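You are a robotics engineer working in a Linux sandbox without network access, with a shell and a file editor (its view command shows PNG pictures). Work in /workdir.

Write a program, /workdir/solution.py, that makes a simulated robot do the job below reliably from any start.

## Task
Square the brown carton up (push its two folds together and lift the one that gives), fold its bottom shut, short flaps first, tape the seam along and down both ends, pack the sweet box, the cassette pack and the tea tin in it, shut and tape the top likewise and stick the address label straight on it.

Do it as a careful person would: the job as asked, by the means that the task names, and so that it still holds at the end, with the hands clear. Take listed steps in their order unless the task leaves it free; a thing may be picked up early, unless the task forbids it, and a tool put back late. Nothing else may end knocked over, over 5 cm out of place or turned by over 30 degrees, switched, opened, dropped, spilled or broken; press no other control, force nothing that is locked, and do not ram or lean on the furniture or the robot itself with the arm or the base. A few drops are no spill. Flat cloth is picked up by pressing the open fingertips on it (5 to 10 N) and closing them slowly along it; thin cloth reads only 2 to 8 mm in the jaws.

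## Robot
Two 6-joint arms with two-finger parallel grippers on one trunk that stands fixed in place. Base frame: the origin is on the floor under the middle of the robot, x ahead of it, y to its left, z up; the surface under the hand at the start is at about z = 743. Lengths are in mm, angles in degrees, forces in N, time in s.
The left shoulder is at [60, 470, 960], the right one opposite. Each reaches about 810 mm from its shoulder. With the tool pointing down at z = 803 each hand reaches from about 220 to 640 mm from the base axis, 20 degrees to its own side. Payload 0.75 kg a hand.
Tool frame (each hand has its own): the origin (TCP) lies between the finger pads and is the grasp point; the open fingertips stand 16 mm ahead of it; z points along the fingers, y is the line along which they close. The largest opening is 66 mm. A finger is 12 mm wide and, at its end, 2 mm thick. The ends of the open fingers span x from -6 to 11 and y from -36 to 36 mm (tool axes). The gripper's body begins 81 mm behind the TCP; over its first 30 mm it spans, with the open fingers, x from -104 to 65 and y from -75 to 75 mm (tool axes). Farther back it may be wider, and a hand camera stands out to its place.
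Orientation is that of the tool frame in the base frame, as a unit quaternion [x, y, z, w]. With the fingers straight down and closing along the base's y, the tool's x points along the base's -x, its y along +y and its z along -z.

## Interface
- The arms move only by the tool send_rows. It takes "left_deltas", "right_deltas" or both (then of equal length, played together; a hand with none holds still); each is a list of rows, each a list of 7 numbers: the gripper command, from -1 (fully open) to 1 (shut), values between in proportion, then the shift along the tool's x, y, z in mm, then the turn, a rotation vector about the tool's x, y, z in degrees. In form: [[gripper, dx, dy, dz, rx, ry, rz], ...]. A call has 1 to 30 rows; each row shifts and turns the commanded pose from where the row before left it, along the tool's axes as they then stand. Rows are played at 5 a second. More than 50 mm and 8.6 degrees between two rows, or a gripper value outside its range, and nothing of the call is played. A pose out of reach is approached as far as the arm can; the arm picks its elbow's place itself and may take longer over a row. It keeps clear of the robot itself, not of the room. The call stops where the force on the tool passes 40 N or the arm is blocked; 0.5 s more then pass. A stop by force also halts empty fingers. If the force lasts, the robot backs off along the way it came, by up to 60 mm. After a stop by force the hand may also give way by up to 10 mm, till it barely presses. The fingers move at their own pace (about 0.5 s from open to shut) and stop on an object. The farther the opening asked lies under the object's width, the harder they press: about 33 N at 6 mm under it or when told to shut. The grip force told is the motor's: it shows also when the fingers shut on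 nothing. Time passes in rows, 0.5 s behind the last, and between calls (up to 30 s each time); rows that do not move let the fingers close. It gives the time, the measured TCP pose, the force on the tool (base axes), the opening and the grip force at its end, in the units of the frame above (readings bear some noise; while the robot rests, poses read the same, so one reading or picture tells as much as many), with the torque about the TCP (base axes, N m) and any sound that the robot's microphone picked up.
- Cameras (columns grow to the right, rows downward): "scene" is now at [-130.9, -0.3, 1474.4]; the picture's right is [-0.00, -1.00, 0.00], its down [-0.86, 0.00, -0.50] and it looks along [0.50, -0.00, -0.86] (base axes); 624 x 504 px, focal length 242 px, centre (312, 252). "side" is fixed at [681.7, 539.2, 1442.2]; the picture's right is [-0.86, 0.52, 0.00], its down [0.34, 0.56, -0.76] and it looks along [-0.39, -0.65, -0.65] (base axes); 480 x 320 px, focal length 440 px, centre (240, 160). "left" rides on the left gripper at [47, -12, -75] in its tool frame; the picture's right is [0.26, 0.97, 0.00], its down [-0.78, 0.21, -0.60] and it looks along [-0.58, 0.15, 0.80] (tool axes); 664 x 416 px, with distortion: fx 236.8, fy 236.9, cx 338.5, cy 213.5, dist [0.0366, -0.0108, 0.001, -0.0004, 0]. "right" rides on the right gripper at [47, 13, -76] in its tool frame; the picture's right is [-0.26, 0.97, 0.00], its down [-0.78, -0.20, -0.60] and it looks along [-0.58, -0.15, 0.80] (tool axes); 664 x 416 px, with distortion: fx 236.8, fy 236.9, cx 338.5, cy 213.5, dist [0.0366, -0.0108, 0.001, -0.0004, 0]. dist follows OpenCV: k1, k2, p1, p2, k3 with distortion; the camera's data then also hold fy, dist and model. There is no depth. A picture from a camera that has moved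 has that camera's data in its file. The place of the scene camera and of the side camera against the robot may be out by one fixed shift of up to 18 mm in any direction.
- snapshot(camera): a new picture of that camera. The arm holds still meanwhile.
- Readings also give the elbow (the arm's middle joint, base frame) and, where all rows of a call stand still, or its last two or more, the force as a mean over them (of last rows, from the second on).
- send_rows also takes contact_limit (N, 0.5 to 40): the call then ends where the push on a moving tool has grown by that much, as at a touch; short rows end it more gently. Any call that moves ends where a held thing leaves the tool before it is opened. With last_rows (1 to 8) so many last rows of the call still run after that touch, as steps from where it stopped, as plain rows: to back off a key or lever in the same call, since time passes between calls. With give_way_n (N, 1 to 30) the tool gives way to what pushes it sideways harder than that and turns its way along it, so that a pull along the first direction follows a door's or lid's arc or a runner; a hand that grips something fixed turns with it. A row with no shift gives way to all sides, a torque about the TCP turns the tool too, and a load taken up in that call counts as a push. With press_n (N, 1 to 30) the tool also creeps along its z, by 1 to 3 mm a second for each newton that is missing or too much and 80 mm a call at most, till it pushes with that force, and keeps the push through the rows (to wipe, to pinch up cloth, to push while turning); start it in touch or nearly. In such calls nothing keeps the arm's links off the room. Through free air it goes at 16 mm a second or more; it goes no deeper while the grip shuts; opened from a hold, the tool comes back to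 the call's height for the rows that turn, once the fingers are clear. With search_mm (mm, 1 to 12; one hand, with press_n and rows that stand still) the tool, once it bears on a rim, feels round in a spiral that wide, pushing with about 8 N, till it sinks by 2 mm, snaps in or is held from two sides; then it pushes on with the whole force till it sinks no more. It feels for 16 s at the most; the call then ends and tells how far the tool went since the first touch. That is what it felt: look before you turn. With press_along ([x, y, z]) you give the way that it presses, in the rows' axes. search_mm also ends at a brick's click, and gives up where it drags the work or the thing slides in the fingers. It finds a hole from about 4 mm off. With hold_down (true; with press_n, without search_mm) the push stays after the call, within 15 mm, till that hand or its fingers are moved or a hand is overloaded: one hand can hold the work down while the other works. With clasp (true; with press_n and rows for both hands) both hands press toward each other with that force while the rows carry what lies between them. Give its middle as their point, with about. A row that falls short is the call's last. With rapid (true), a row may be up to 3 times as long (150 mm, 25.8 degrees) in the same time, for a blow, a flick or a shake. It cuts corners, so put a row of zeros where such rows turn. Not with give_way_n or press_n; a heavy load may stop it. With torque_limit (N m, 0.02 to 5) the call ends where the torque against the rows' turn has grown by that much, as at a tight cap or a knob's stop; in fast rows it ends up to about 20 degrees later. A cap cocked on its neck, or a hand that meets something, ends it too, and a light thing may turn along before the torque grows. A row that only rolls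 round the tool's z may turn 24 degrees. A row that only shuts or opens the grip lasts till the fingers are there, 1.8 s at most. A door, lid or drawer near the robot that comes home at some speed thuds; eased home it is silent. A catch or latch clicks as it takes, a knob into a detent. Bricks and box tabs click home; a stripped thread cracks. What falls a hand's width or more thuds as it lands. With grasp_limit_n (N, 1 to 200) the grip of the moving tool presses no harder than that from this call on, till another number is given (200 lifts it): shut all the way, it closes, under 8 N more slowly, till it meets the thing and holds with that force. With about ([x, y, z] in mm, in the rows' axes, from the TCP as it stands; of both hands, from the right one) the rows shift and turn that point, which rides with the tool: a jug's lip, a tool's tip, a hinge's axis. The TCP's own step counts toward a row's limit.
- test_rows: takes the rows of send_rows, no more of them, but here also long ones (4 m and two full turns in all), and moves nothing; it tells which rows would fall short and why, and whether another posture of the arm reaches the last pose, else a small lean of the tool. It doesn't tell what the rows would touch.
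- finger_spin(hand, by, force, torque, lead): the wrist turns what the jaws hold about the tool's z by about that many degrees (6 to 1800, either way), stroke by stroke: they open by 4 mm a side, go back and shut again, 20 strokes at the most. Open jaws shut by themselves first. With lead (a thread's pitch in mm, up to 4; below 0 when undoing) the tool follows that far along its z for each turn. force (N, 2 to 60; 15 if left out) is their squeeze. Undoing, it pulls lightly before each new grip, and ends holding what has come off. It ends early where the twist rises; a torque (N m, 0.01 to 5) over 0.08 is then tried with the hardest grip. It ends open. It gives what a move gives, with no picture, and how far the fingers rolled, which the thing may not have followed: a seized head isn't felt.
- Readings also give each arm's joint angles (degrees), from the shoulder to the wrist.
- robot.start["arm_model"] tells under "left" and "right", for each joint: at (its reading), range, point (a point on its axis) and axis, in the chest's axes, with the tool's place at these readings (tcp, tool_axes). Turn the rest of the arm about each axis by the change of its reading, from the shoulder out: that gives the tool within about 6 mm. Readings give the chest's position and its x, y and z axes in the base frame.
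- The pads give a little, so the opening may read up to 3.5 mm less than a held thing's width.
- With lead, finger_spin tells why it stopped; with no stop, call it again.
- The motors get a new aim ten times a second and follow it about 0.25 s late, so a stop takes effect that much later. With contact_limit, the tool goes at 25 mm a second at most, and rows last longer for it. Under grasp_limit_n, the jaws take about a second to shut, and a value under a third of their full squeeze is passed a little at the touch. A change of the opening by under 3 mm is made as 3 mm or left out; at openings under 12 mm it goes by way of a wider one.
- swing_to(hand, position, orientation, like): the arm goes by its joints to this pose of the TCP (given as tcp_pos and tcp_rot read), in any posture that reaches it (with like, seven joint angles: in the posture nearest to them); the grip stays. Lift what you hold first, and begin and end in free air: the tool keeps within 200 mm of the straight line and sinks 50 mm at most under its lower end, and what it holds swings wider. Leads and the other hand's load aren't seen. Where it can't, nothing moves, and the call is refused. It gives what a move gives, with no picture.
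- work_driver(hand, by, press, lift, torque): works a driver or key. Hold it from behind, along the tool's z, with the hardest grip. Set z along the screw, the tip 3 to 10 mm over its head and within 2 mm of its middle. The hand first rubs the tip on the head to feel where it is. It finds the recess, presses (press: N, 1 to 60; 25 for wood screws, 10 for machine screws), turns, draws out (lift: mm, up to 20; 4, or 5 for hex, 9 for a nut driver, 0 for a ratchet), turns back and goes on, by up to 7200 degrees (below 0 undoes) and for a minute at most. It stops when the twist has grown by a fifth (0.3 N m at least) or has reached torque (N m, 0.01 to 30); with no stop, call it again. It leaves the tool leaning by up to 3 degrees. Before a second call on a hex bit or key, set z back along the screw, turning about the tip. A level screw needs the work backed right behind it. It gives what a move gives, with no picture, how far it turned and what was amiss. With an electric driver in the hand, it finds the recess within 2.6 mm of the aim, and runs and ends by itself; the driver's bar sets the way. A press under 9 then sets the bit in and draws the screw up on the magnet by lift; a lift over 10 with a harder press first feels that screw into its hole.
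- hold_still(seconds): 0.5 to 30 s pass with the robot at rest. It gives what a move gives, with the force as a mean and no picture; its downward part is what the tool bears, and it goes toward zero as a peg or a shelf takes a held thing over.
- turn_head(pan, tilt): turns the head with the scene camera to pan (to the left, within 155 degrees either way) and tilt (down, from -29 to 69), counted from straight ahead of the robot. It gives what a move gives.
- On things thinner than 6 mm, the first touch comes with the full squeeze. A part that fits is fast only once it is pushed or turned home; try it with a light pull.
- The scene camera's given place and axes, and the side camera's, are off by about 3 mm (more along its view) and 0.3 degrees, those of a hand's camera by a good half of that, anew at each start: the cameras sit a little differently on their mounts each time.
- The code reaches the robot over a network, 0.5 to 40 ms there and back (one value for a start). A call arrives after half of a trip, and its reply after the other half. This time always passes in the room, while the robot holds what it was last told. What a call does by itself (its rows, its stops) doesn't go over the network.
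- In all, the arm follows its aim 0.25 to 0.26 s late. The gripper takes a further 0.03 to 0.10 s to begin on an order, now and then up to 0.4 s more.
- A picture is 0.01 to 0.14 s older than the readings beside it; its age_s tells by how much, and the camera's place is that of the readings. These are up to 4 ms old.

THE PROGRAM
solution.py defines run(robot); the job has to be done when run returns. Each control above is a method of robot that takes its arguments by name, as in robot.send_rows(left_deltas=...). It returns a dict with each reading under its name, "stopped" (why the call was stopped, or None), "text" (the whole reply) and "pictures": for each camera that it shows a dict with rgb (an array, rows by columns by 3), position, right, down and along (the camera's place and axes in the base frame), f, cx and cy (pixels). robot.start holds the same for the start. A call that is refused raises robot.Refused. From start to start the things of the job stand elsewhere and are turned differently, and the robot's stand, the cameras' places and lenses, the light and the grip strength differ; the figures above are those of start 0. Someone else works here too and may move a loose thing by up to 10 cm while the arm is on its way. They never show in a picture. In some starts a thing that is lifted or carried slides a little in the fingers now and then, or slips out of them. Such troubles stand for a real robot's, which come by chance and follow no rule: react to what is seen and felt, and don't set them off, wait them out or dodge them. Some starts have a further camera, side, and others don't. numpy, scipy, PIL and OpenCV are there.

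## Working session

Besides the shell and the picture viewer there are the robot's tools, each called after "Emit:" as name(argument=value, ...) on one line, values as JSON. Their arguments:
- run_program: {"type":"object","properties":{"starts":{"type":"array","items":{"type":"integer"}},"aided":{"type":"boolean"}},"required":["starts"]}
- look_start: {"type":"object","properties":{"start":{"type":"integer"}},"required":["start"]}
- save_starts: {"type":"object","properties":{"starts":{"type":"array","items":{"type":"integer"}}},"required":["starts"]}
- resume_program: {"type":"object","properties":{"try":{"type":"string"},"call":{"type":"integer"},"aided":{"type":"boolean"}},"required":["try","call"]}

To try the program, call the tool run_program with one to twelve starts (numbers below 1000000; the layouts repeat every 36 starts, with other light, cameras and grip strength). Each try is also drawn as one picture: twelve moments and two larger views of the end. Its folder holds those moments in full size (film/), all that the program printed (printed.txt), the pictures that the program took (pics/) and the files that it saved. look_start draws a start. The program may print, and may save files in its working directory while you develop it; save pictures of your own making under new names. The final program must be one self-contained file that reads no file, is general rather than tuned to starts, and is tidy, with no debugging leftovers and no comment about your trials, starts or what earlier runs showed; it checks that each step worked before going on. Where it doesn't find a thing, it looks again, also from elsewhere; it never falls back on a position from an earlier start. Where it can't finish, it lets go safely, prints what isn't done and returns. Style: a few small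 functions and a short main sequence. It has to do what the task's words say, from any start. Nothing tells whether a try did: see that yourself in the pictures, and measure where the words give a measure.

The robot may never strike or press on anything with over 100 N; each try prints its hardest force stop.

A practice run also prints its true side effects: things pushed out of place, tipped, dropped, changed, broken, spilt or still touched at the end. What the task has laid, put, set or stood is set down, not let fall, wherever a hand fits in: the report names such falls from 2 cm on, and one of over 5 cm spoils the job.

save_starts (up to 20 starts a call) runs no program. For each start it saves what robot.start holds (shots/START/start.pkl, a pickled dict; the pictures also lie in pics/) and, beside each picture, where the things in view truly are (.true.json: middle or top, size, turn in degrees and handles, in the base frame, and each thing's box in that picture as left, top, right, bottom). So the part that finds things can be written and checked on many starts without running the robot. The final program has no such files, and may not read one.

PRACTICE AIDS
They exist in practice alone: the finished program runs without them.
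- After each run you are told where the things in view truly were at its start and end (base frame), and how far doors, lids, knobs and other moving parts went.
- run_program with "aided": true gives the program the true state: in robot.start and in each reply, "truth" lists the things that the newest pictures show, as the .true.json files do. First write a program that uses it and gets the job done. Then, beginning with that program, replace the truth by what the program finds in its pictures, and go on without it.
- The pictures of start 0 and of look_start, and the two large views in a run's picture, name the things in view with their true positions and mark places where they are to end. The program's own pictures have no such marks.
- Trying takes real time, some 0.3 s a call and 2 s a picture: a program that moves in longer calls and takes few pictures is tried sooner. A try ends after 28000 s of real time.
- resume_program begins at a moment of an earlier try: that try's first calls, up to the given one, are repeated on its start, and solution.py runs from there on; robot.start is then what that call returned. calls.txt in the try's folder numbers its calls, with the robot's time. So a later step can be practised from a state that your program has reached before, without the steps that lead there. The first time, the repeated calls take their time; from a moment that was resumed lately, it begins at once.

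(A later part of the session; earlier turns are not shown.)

```bash
cd /workdir; wc src/*.py
```

```text
  189   899  6222 src/p1_math.py
  117  1042  6685 src/p2_shapes.py
  204  1345 10584 src/p3_vision.py
  270  1712 14091 src/p4_arms.py
  249  1811 15011 src/p5_cell.py
  283  2652 16117 src/p6_ways.py
  128   898  7879 src/p7_plan.py
  314  1572 15654 src/p8_steps.py
   40   199  1748 src/p9_main.py
 1794 12130 93991 total
```

```bash
cd /workdir; cat src/p1_math.py src/p2_shapes.py
```

```text
"""Make up a flat carton, pack it, tape it and label it with a two-armed robot (mm, degrees, N)."""
import contextlib
import itertools
import re
from collections import namedtuple

import cv2
import numpy as np
from scipy.spatial.transform import Rotation

# ---------------------------------------------------------------- geometry

X, Y, UP = np.eye(3)
ZERO = np.zeros(3)
CORNERS = np.array(list(itertools.product((-1.0, 1.0), repeat=3)))


class Failed(Exception):
    """A step did not work."""


class Refused(Failed):
    """The robot did not take a call."""


class Flawed(Failed):
    """A step is not done well, but the job can go on."""


class Lost(Failed):
    """A thing is not where it should be."""

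    def __init__(self, name):
        super().__init__(f"the {name} is not where it should be")
        self.name = name


def first(entry):
    return entry[0]


def best_of(entries, enough=10, patience=2):
    """The entry with the best rating. The longer the search lasts, the lower a rating is enough to end it."""
    best = None
    for i, entry in enumerate(entries):
        best = max(best or entry, entry, key=first)
        if best[0] > max(enough - i / patience, enough / 2):
            break
    return best


def norm(v):
    return np.linalg.norm(v, axis=-1)


def unit(v):
    return np.asarray(v, float) / norm(v)


def sin(angle):
    return np.sin(np.radians(angle))


def cos(angle):
    return np.cos(np.radians(angle))


def acos(value):
    return np.degrees(np.arccos(np.clip(value, -1, 1)))


def heading(v):
    return np.degrees(np.arctan2(v[1], v[0]))


def wrap(angle, period=360):
    return (angle + period / 2) % period - period / 2


def rot(vector):
    """The rotation matrix of a rotation vector, or those of a list of them."""
    vector = np.radians(np.asarray(vector, float))
    return cv2.Rodrigues(vector)[0] if vector.ndim == 1 else Rotation.from_rotvec(vector).as_matrix()


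def rotvec(R):
    return np.degrees(Rotation.from_matrix(R[:3, :3]).as_rotvec())


def pose(p=ZERO, R=np.eye(3)):
    T = np.zeros(max(np.shape(p)[:-1], R.shape[:-2]) + (4, 4))
    T[..., :3, :3], T[..., :3, 3], T[..., 3, 3] = R, p, 1
    return T


def turn(vector, about=ZERO):
    """The turn by a rotation vector about a point."""
    R = rot(vector)
    return pose(about - R @ about, R)


def inv(T):
    return np.linalg.inv(T)


def apply(T, points):
    points = np.asarray(points, float)
    return points @ T[..., :3, :3].swapaxes(-1, -2) + (T[..., :3, 3] if points.ndim == 1 else T[..., None, :3, 3])


def axes(z, x):
    """The orientation with this z axis whose x axis is nearest to the given one."""
    z = unit(z)
    y = unit(np.cross(z, x))
    return np.column_stack([np.cross(y, z), y, z])


def between(A, B, shares):
    return pose(A[:3, 3] + np.outer(shares, (B - A)[:3, 3]), A[:3, :3] @ rot(np.outer(shares, rotvec(inv(A) @ B))))


def steps(A, B, length, angle):
    """How many steps of this length and angle lead from one pose to the other."""
    turned = acos((np.sum(A[:3, :3] * B[:3, :3]) - 1) / 2)
    return int(max(norm((A - B)[:3, 3]) / length, turned / angle)) + 1


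def shares(count):
    return np.arange(1, count + 1) / count


# ---------------------------------------------------------------- the arms' build

SIDE = {"left": 1, "right": -1}
OTHER = {"left": "right", "right": "left"}
SHOULDER = {hand: np.array([60, 470.0 * side, 960]) for hand, side in SIDE.items()}
UPPER_ARM, FOREARM, HAND, ELBOW_BEND = 305.94, 300.0, 199.8, 11.31
TOOL_AXES = axes(X, -UP)
LOWEST, HIGHEST = np.array([[-100, -95, 28, -166, -99, -166], [120, 65, 168, 166, 120, 166]])


def links(hand, q):
    """The poses of the upper arm, the forearm, the wrist and the tool, for a posture or a list of them."""
    q = (np.asarray(q) * [-SIDE[hand], 1, 1, -SIDE[hand], 1, -SIDE[hand]]).T[..., None]
    waist = rot(UP * q[0])
    upper = pose(SHOULDER[hand], waist @ rot(Y * (q[1] + ELBOW_BEND - 90)))
    fore = pose(apply(upper, X * UPPER_ARM), waist @ rot(Y * (q[1] + q[2] - 90)) @ rot(X * q[3]))
    wrist = fore @ pose(X * FOREARM, rot(Y * q[4]))
    return upper, fore, wrist, wrist @ pose(X * HAND, rot(X * q[5]) @ TOOL_AXES)


def forward(hand, q):
    return links(hand, q)[3]


def inverse(hand, poses, bend=1):
    """The postures along a list of poses, with the wrist bent down (1) or up (-1)."""
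    wrist = poses[:, :3, 3] - HAND * poses[:, :3, 2] - SHOULDER[hand]
    d, waist = np.minimum(norm(wrist), UPPER_ARM + FOREARM), heading(wrist.T)
    lift = acos(wrist[:, 2] / norm(wrist)) - acos((UPPER_ARM**2 + d * d - FOREARM**2) / (2 * UPPER_ARM * d))
    elbow = 180 - acos((UPPER_ARM**2 + FOREARM**2 - d * d) / (2 * UPPER_ARM * FOREARM))
    fore = rot(np.outer(waist, UP)) @ rot(np.outer(lift + elbow - 90, Y))
    M = np.moveaxis(fore.swapaxes(1, 2) @ poses[:, :3, :3] @ TOOL_AXES.T, 0, 2)
    roll, spin = (np.unwrap(heading(bend * np.array(v)), period=360) for v in ((-M[2, 0], M[1, 0]), (M[0, 2], M[0, 1])))
    short = (norm(wrist) - d) / 2
    q = [waist, lift - ELBOW_BEND, elbow + ELBOW_BEND - short, roll, bend * acos(M[0, 0]), spin]
    return np.column_stack(q) * [-SIDE[hand], 1, 1, -SIDE[hand], 1, -SIDE[hand]]


def shifted(hand, start, shift):
    """The posture that shifts the tool. It turns a little where the joints would have to go far to keep it from turning."""
    q, goal = np.array(start, float), pose(shift) @ forward(hand, start)
    for _ in range(6):
        T = forward(hand, q + np.eye(7, 6, -1))
        now, *nudged = np.hstack([T[:, :3, 3] - goal[:3, 3], 80 * (T - goal)[:, :3, :3].reshape(7, 9)])
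        J = np.array(nudged) - now
        q = np.clip(q - np.linalg.solve(J @ J.T + 0.2 * np.eye(6), J @ now + 0.2 * (q - start)), LOWEST, HIGHEST)
    return q


def joint_torques(hand, q, force, point):
    """The torques (N m) with which a point of the tool pushes with this force."""
    upper, fore, wrist, tool = links(hand, q)
    mirror = -SIDE[hand]
    ways = [mirror * UP, upper[:3, 1], upper[:3, 1], mirror * fore[:3, 0], wrist[:3, 1], mirror * wrist[:3, 0]]
    levers = apply(tool, point) - np.array([upper, upper, fore, wrist, wrist, wrist])[:, :3, 3]
    return np.cross(ways, levers) @ force / 1000


# ---------------------------------------------------------------- shapes

# A block's pose, its half sizes, the lines that show on it, and its colour where that helps to find it.
Part = namedtuple("Part", "T half edges colour")
EDGE_ENDS = [(i, j) for i in range(8) for j in range(i) if bin(i ^ j).count("1") == 1]
NO_EDGES = np.zeros((0, 2, 3))
PURPLE, BLUE, GREEN, RED = (95, 48, 80), (45, 78, 130), (65, 105, 58), (175, 58, 48)
BROWN, BLACK, WHITE = (165, 120, 78), (52, 50, 48), (205, 188, 168)


def block(T, low, high, colour=None):
    low, high = np.array(low, float), np.array(high, float)
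    half = np.abs(high - low) / 2
    return Part(T @ pose((low + high) / 2), half, (CORNERS * half)[EDGE_ENDS], colour)


def drum(T, centre, radius, low, high, colour=None, rims=(1,)):
    angles, half = np.linspace(0, 360, 17 if radius > 20 else 11), (high - low) / 2
    ring = np.column_stack([cos(angles), sin(angles), 0 * angles]) * radius / cos(0.42 * angles[1])
    edges = np.concatenate([np.stack([ring[:-1], ring[1:]], 1) + UP * rim * half for rim in rims])
    return Part(T @ pose([*centre, low + half]), np.array([0.8 * radius, 0.8 * radius, half]), edges, colour)


def balls(radius, *points):
    return np.array([[*point, radius] for point in points], float)


GRIPPER = [((-38, -75, -111), (38, 75, -72)), ((-104, -28, -125), (-38, 28, -75)), ((38, -28, -105), (65, 28, -68))]
LINK_BALLS = [balls(55, (200, 0, 20), (300, 0, 20)), balls(42, *np.outer(range(60, 301, 60), X)),
              balls(38, X * 40, X * 70),
              np.vstack([balls(21, *itertools.product((-19, 19), (-56, -19, 19, 56), [-91])),
                         balls(28, (-80, 0, -100), (-55, 0, -100)), balls(18, (48, 0, -86)),
                         *[balls(0, *itertools.product(*zip(*box))) for box in GRIPPER]])]
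BODY_BALLS = sum(map(len, LINK_BALLS))
PLATE_TOP = 833
PLATE = block(pose(), (-310, -605, 770), (176, 605, PLATE_TOP))
TRUNK = [PLATE, block(pose(), (-250, -45, 830), (-160, 45, 1400)), block(pose(), (-250, -70, 1380), (-80, 70, 1550)),
         *[block(pose(place), (-70, -70, -130), (70, 70, 20)) for place in SHOULDER.values()]]


def finger_points(width, side):
    """The corners of a finger in the tool frame."""
    sections = [(16, -6, 7, 2.5), (-38, -12, 22, 25), (-66, -14, 22, 26)]
    return np.array([[x, side * (width / 2 + y), z] for z, a, b, t in sections for x in (a, b) for y in (0, t)])


def arm_balls(hand, q, width, held):
    """The middles and radii of balls that fill an arm and what it holds, for a list of postures."""
    fingers = [balls(r, (2, side * (width / 2 + y), z)) for side in (1, -1)
               for y, z, r in ((1, 12, 4), (6, -10, 9), (12, -35, 15), (13, -58, 17))]
    sets = [*LINK_BALLS[:3], np.vstack([LINK_BALLS[3], *fingers, held])]
    return np.concatenate([apply(T, s[:, :3]) for T, s in zip(links(hand, q), sets)], 1), np.vstack(sets)[:, 3]


def arm_parts(hand, q):
    upper, fore, wrist, tool = links(hand, q)
    return [block(upper, (-30, -45, -40), (335, 45, 85)), block(fore, (-30, -42, -42), (325, 42, 42)),
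            block(wrist, (0, -35, -35), (90, 35, 35)), *[block(tool, *box) for box in GRIPPER]]


def distance(points, parts):
    """How far each point is from the nearest of the parts; below 0 inside of one."""
    nearest = np.full(points.shape[:-1], 999.0)
    for part in parts:
        out = np.abs(apply(inv(part.T), points)) - part.half
        nearest = np.minimum(nearest, norm(np.maximum(out, 0)) + np.minimum(out.max(-1), 0))
    return nearest


CARD = 3.5                          # the carton's board
LENGTH, WIDTH, FLAP = 220, 150, 75.5
END, FLANK, LID = LENGTH / 2 + CARD, WIDTH / 2 + CARD, 54.7     # from its middle to its outer faces
LONG, SHORT = [0, 2], [1, 3]        # the flaps, counted round the carton
NEAR, FAR = LONG
STAND = 53.5 + FLAP                 # and to the ends of its unfolded flaps


def carton_walls(T, square):
    """Each wall's frame (x along it, y into the carton, z to the upper flaps), half length and half height."""
    corner = T @ pose((-LENGTH / 2 - WIDTH / 2 * cos(square), -WIDTH / 2 * sin(square), 0))
    for length, height, bend in [(LENGTH, 53, square), (WIDTH, 49, 180 - square)] * 2:
        yield corner @ pose((length / 2, -CARD / 2, 0)), length / 2, height
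        corner = corner @ pose(X * length, rot(UP * bend))


def carton_parts(T, square, upper, lower):
    """The walls and flaps. upper and lower are the angles of the flaps at either end, or None where that end is taped."""
    ends = {1: upper, -1: lower}
    parts = [block(T, (-END + 3, -FLANK, way * 47), (END - 3, FLANK, way * LID), BROWN) for way in ends if ends[way] is None]
    parts = [part._replace(edges=part.edges[part.edges[..., 2].min(1) > 0]) for part in parts]
    for i, (wall, length, height) in enumerate(carton_walls(T, square)):
        parts.append(block(wall, (-length, -CARD / 2, -height), (length, CARD / 2, height), BROWN))
        for way in (way for way in ends if ends[way] is not None):
            hinge, half = wall @ pose(UP * way * height, rot(-X * way * ends[way][i])), length - (1, 4)[i % 2]
            parts.append(block(hinge, (-half, -CARD / 2, 0), (half, CARD / 2, way * FLAP), BROWN))
    return parts


GOODS = {"sweet box": (150, 44, 36), "cassette pack": (110, 36, 70), "tea tin": (54, 54, 70)}
ROLLER = np.array([141.0, -51, 29])      # on the tape gun
GUN_BALLS = np.vstack([balls(32, (60, 10, 29), (8, 10, 29), (34, 36, 29), (34, -16, 29)), balls(18, (-140, -17, 29)),
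                       balls(29, (128, -40, 29), (90, -30, 29))])
HINGE = np.array([LENGTH + CARD, WIDTH + CARD]) / 2      # how far the short and the long flaps' hinges are from the middle
# How the goods may come to lie after a fall.
TOPPLED = {name: pose((0, GOODS[name][2] / 2, GOODS[name][1] / 2), rot(X * 90)) for name in ("cassette pack", "tea tin")}

OFFERED = pose((0, -38.4, 75))      # the label on its feeder
SHAPES = {
    "sweet box": lambda T: [block(T, (-75, -22, 0), (75, 22, 36), PURPLE)],
    "cassette pack": lambda T: [block(T, (-55, -18, 0), (55, 18, 70), BLUE)],
    "tea tin": lambda T: [drum(T, (0, 0), 27, 0, 70, GREEN, (1, -1))],
    "tape gun": lambda T: [block(T, (-153, -27.3, 14), (-25.5, -8, 42), RED), drum(T, (35, 8.5), 38.5, 52, 52.5, RED),
                           drum(T, (35, 8.5), 54, 3, 52.5), drum(T, ROLLER[:2], 12, 3, 53)],
    "label": lambda T: [block(T, (-30, -45, 0.2), (30, 45, 0.3), WHITE)],
    "feeder": lambda T: [block(T, (-59.3, -49.5, 0), (59.3, 58, 73.3), BLACK), *SHAPES["label"](T @ OFFERED)],
    "leaflet": lambda T: [block(T @ pose(Y * -92, rot(X * 61.3)), (-211, 0, -0.5), (211, 302, 0), WHITE)],
}
```

```bash
cd /workdir; cat src/p3_vision.py
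```

```text
# ---------------------------------------------------------------- matching shapes to pictures


class View:
    """A picture, with the arms' readings at that moment."""

    def __init__(self, camera, picture, joints, widths):
        self.camera, self.picture, self.joints, self.widths = camera, picture, joints, widths
        self.rgb = np.ascontiguousarray(picture["rgb"], np.uint8)
        self.told = pose(picture["position"], axes(picture["along"], picture["right"]))
        self.blurs, self.mask = {}, None

    def place(self, state):
        """Where the camera truly is."""
        error = state[self.camera + " camera"]
        if self.camera == "scene":
            return pose(self.told[:3, 3] + error[:3], rot(error[3:]) @ self.told[:3, :3])
        hand, q = self.camera, self.joints[self.camera]
        return forward(hand, q + state[hand]) @ inv(forward(hand, q)) @ self.told @ pose(error[:3], rot(error[3:]))

    def pixels(self, points):
        """The pixels of points given in the camera's axes."""
        c, z = self.picture, np.maximum(points[..., 2], 1.0)
        x, y = points[..., 0] / z, points[..., 1] / z
        if c.get("dist") is not None:
            r = np.minimum(x * x + y * y, 3.0)
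            bulge = 1 + c["dist"][0] * r + c["dist"][1] * r * r
            x, y = x * bulge + c["dist"][3] * r, y * bulge + c["dist"][2] * r
        return np.clip(np.stack([c["cx"] + c["f"] * x, c["cy"] + c.get("fy", c["f"]) * y], -1) - 0.5, -9000, 9000)

    def project(self, state, points):
        return self.pixels(apply(inv(self.place(state)), points))

    def blurred(self, sigma):
        if sigma not in self.blurs:
            self.blurs[sigma] = cv2.GaussianBlur(np.sqrt(self.rgb.astype(np.float32) + 10) / 6, (0, 0), sigma)
        return self.blurs[sigma]

    def clear(self, state):
        """The mask of the pixels that no arm hides."""
        if self.mask is not None:
            return self.mask
        mask = np.zeros(self.rgb.shape[:2], np.uint8)
        mask[2:-2, 2:-2] = 1
        for hand in SIDE:
            q = self.joints[hand] + state[hand]
            hulls = [apply(forward(hand, q), finger_points(self.widths[hand], side)) for side in (1, -1)]
            if hand != self.camera:
                hulls += [apply(part.T, CORNERS * part.half) for part in arm_parts(hand, q)]
            for hull in hulls:
                hull = apply(inv(self.place(state)), hull)
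                if hull[:, 2].min() > 5:
                    cv2.fillConvexPoly(mask, cv2.convexHull(self.pixels(hull).astype(np.int32)), 0)
        self.mask = cv2.erode(mask, np.ones((3, 3) if self.camera == "scene" else (15, 15), np.uint8))
        return self.mask


def sample(image, uv):
    flat = uv.reshape(-1, 2).astype(np.float32)
    grid = np.resize(flat, (len(flat) // 1000 + 1, 1000, 2))
    values = cv2.remap(image, grid, None, cv2.INTER_LINEAR, borderMode=cv2.BORDER_REPLICATE)
    return values.reshape(-1, *image.shape[2:])[:len(flat)].reshape(uv.shape[:-1] + image.shape[2:])


def hidden(eye, points, parts):
    result = np.zeros(points.shape[:-1], bool)
    for part in parts:
        start, half = apply(inv(part.T), eye), part.half - 0.3
        if half.min() > 0:
            ray = apply(inv(part.T), points) - start + 1e-9
            a, b = (-half - start) / ray, (half - start) / ray
            enter, leave = np.minimum(a, b).max(-1), np.maximum(a, b).min(-1)
            result |= (enter < leave) & (enter > 0) & (enter < 1)
    return result


def seen_strokes(view, state, parts, others=(), pixels=10, masked=True):
    """Short pieces of the parts' edges that are in sight: the part of each, and its ends on that part."""
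    eye, owners, ends = view.place(state)[:3, 3], [], [NO_EDGES]
    for i, part in enumerate(parts):
        for a, b in part.edges:
            away = norm(apply(part.T, (a + b) / 2) - eye)
            size = max(min(12, away / 15), pixels * away / view.picture["f"])
            if norm(b - a) > 6:
                cuts = np.linspace(a, b, max(1, round(norm(b - a) / size)) + 1)
                ends.append(np.stack([cuts[:-1], cuts[1:]], 1) / part.half)
                owners += [i] * (len(cuts) - 1)
    owners, ends = np.array(owners, int), np.concatenate(ends)
    world = stroke_ends(parts, owners, ends)
    local = apply(inv(view.place(state)), world)
    uv = view.pixels(local)
    keep = (local[..., 2].min(1) > 15) & (norm(uv[:, 1] - uv[:, 0]) > 2) & ~hidden(eye, world.mean(1), [*parts, *others])
    if masked:
        keep &= sample(view.clear(state), uv).all(1)
    return owners[keep], ends[keep]


def stroke_ends(parts, owners, ends):
    T = np.array([part.T * (*part.half, 1) for part in parts])[owners]
    return np.einsum("nij,nkj->nki", T[:, :3, :3], ends) + T[:, None, :3, 3]


def across(uv, count=5):
    """Points along strokes given by their ends, and the strokes' normals."""
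    way = uv[..., 1, :] - uv[..., 0, :]
    points = uv[..., :1, :] + way[..., None, :] * np.linspace(0.1, 0.9, count)[:, None]
    return points, way[..., ::-1] * (1, -1) / (norm(way)[..., None] + 1e-6)


def edge_score(view, uv, sigma):
    """For each stroke, how clearly (0 to 1) the picture has an edge along it."""
    points, normal = across(uv, 3)
    reach, image = normal[..., None, :] * (0.5 + sigma), view.blurred(sigma)
    steps = sample(image, points + reach) - sample(image, points - reach)
    mean = steps.mean(-2)
    strength = np.maximum(norm(mean) - 0.8 * norm(steps - mean[..., None, :]).mean(-1), 0)
    return strength / (strength + 0.08)


def likeness(view, uv, colour):
    """How like the colour (0 to 1) these pixels are, in any light."""
    ratio = 2 * np.log(sample(view.blurred(0.7), uv) * 6 / np.sqrt(np.add(colour, 10)))
    light = ratio.mean(-1, keepdims=True)
    return np.exp(-((ratio - light) ** 2).sum(-1) / 0.09 - light[..., 0] ** 2 / 0.6)


def find_edges(view, uv, reach):
    """For each stroke the nearest clear edge: a point on it, its normal and a weight."""
    points, normal = across(uv, 7)
    offsets = np.arange(-reach - 1.5, reach + 1.6, 0.5)
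    profile = sample(view.blurred(0.7), points[:, None] + offsets[:, None, None] * normal[:, None, None]).mean(2)
    slope, offsets = norm(profile[:, 2:] ** 2 - profile[:, :-2] ** 2), offsets[2:-2]
    slope /= 2 * profile.mean((1, 2))[:, None]
    before, peak, after = slope[:, :-2], slope[:, 1:-1], slope[:, 2:]
    merit = ((peak >= before) & (peak > after)) * peak / (peak + 0.06) * np.exp(-0.7 * (offsets / reach) ** 2)
    pick = np.arange(len(uv)), merit.argmax(1)
    fine = 0.25 * (after[pick] - before[pick]) / (np.abs(2 * peak[pick] - before[pick] - after[pick]) + 1e-6)
    weight = np.clip((peak[pick] - 0.015) / 0.04, 0, 1) * (merit[pick] > 0)
    return uv.mean(1) + normal * (offsets[pick[1]] + np.clip(fine, -1, 1))[:, None], normal, weight


def fit_edges(views, state, shape, priors, others=(), reaches=(4, 3, 2, 1.5)):
    """Adjust the entries of state named in priors (mean, spread) till shape() lies on the pictures' edges.

    Gives, for each view, the share of the strokes that met an edge."""
    slots = [(name, i) for name, (_, spread) in priors.items() for i in np.flatnonzero(spread)]
    mean, spread = (np.array([priors[name][k][i] for name, i in slots], float) for k in (0, 1))
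    for reach in reaches:
        parts = shape()
        strokes = [seen_strokes(view, state, parts, others) for view in views]
        found = [find_edges(view, view.project(state, stroke_ends(parts, *s)), reach)
                 for view, s in zip(views, strokes)]

        def misses():
            now = shape()
            return np.concatenate([((view.project(state, stroke_ends(now, *s)).mean(1) - f[0]) * f[1]).sum(1)
                                   for view, s, f in zip(views, strokes, found)])

        miss, weight, columns = misses(), np.concatenate([f[2] for f in found]), []
        for name, i in slots:
            state[name][i] += 0.02
            columns.append((misses() - miss) / 0.02)
            state[name][i] -= 0.02
        J, step = np.array(columns).T, np.zeros(len(slots))
        pull = (np.array([state[name][i] for name, i in slots]) - mean) / spread**2
        for scale in np.geomspace(reach, 0.25 * reach, 6):
            w = weight / (1 + ((miss + J @ step) / scale) ** 2) ** 2
            step = -np.linalg.solve(J.T @ (J * w[:, None]) + np.diag(spread**-2.0), J.T @ (w * miss) + pull)
        for (name, i), change in zip(slots, step):
            state[name][i] += change
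    met = np.split(weight * (np.abs(miss + J @ step) < 1), np.cumsum([len(f[2]) for f in found])[:-1])
    return np.array([m.sum() / (len(m) + 3) for m in met])


def match(view, state, parts, others, shifts, blur):
    """How well (0 to 1) the parts match the picture by edges and colour when they are moved by each of the shifts."""
    def mean_in_sight(values, points):
        seen = ~hidden(view.place(state)[:3, 3], points, others) * sample(view.clear(state), view.project(state, points))
        return (values * seen).sum(1) / (seen.sum(1) + 0.1 * seen.shape[1] + 0.1)

    inside = 0.75 * CORNERS if len(parts) > 1 else np.vstack([CORNERS * (share, 0.75, 0.75) for share in (0.2, 0.5, 0.75, 0.9)])
    spots = [(apply(part.T, inside * part.half) + shifts[:, None], part.colour) for part in parts if part.colour]
    colours = mean_in_sight(np.hstack([likeness(view, view.project(state, points), colour) for points, colour in spots]),
                            np.hstack([points for points, _ in spots]))
    likely, edges = colours >= 0.75 * colours.max(), np.zeros(len(shifts))
    ends = stroke_ends(parts, *seen_strokes(view, state, parts, (), 9 * blur, masked=False))
    if len(ends):
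        ends = ends[::len(ends) // 120 + 1] + shifts[likely, None, None]
        edges[likely] = mean_in_sight(edge_score(view, view.project(state, ends), blur), ends.mean(2))
    return edges * np.sqrt(colours)


def search(score, start, spread, count=300, rounds=6):
    """The best of clouds of trial values that close in on the highest score."""
    random = np.random.default_rng(0)
    mean, cover, best = np.array(start, float), np.diag(np.square(spread, dtype=float)), np.array(start, float)
    for _ in range(rounds):
        trials = np.vstack([best, random.multivariate_normal(mean, cover, count)])
        elite = trials[np.argsort(-score(trials))[:max(8, count // 15)]]
        cover = 0.5 * (elite - mean).T @ (elite - mean) / len(elite) + 0.5 * np.atleast_2d(np.cov(elite.T))
        best, mean = elite[0], elite.mean(0)
    return best
```

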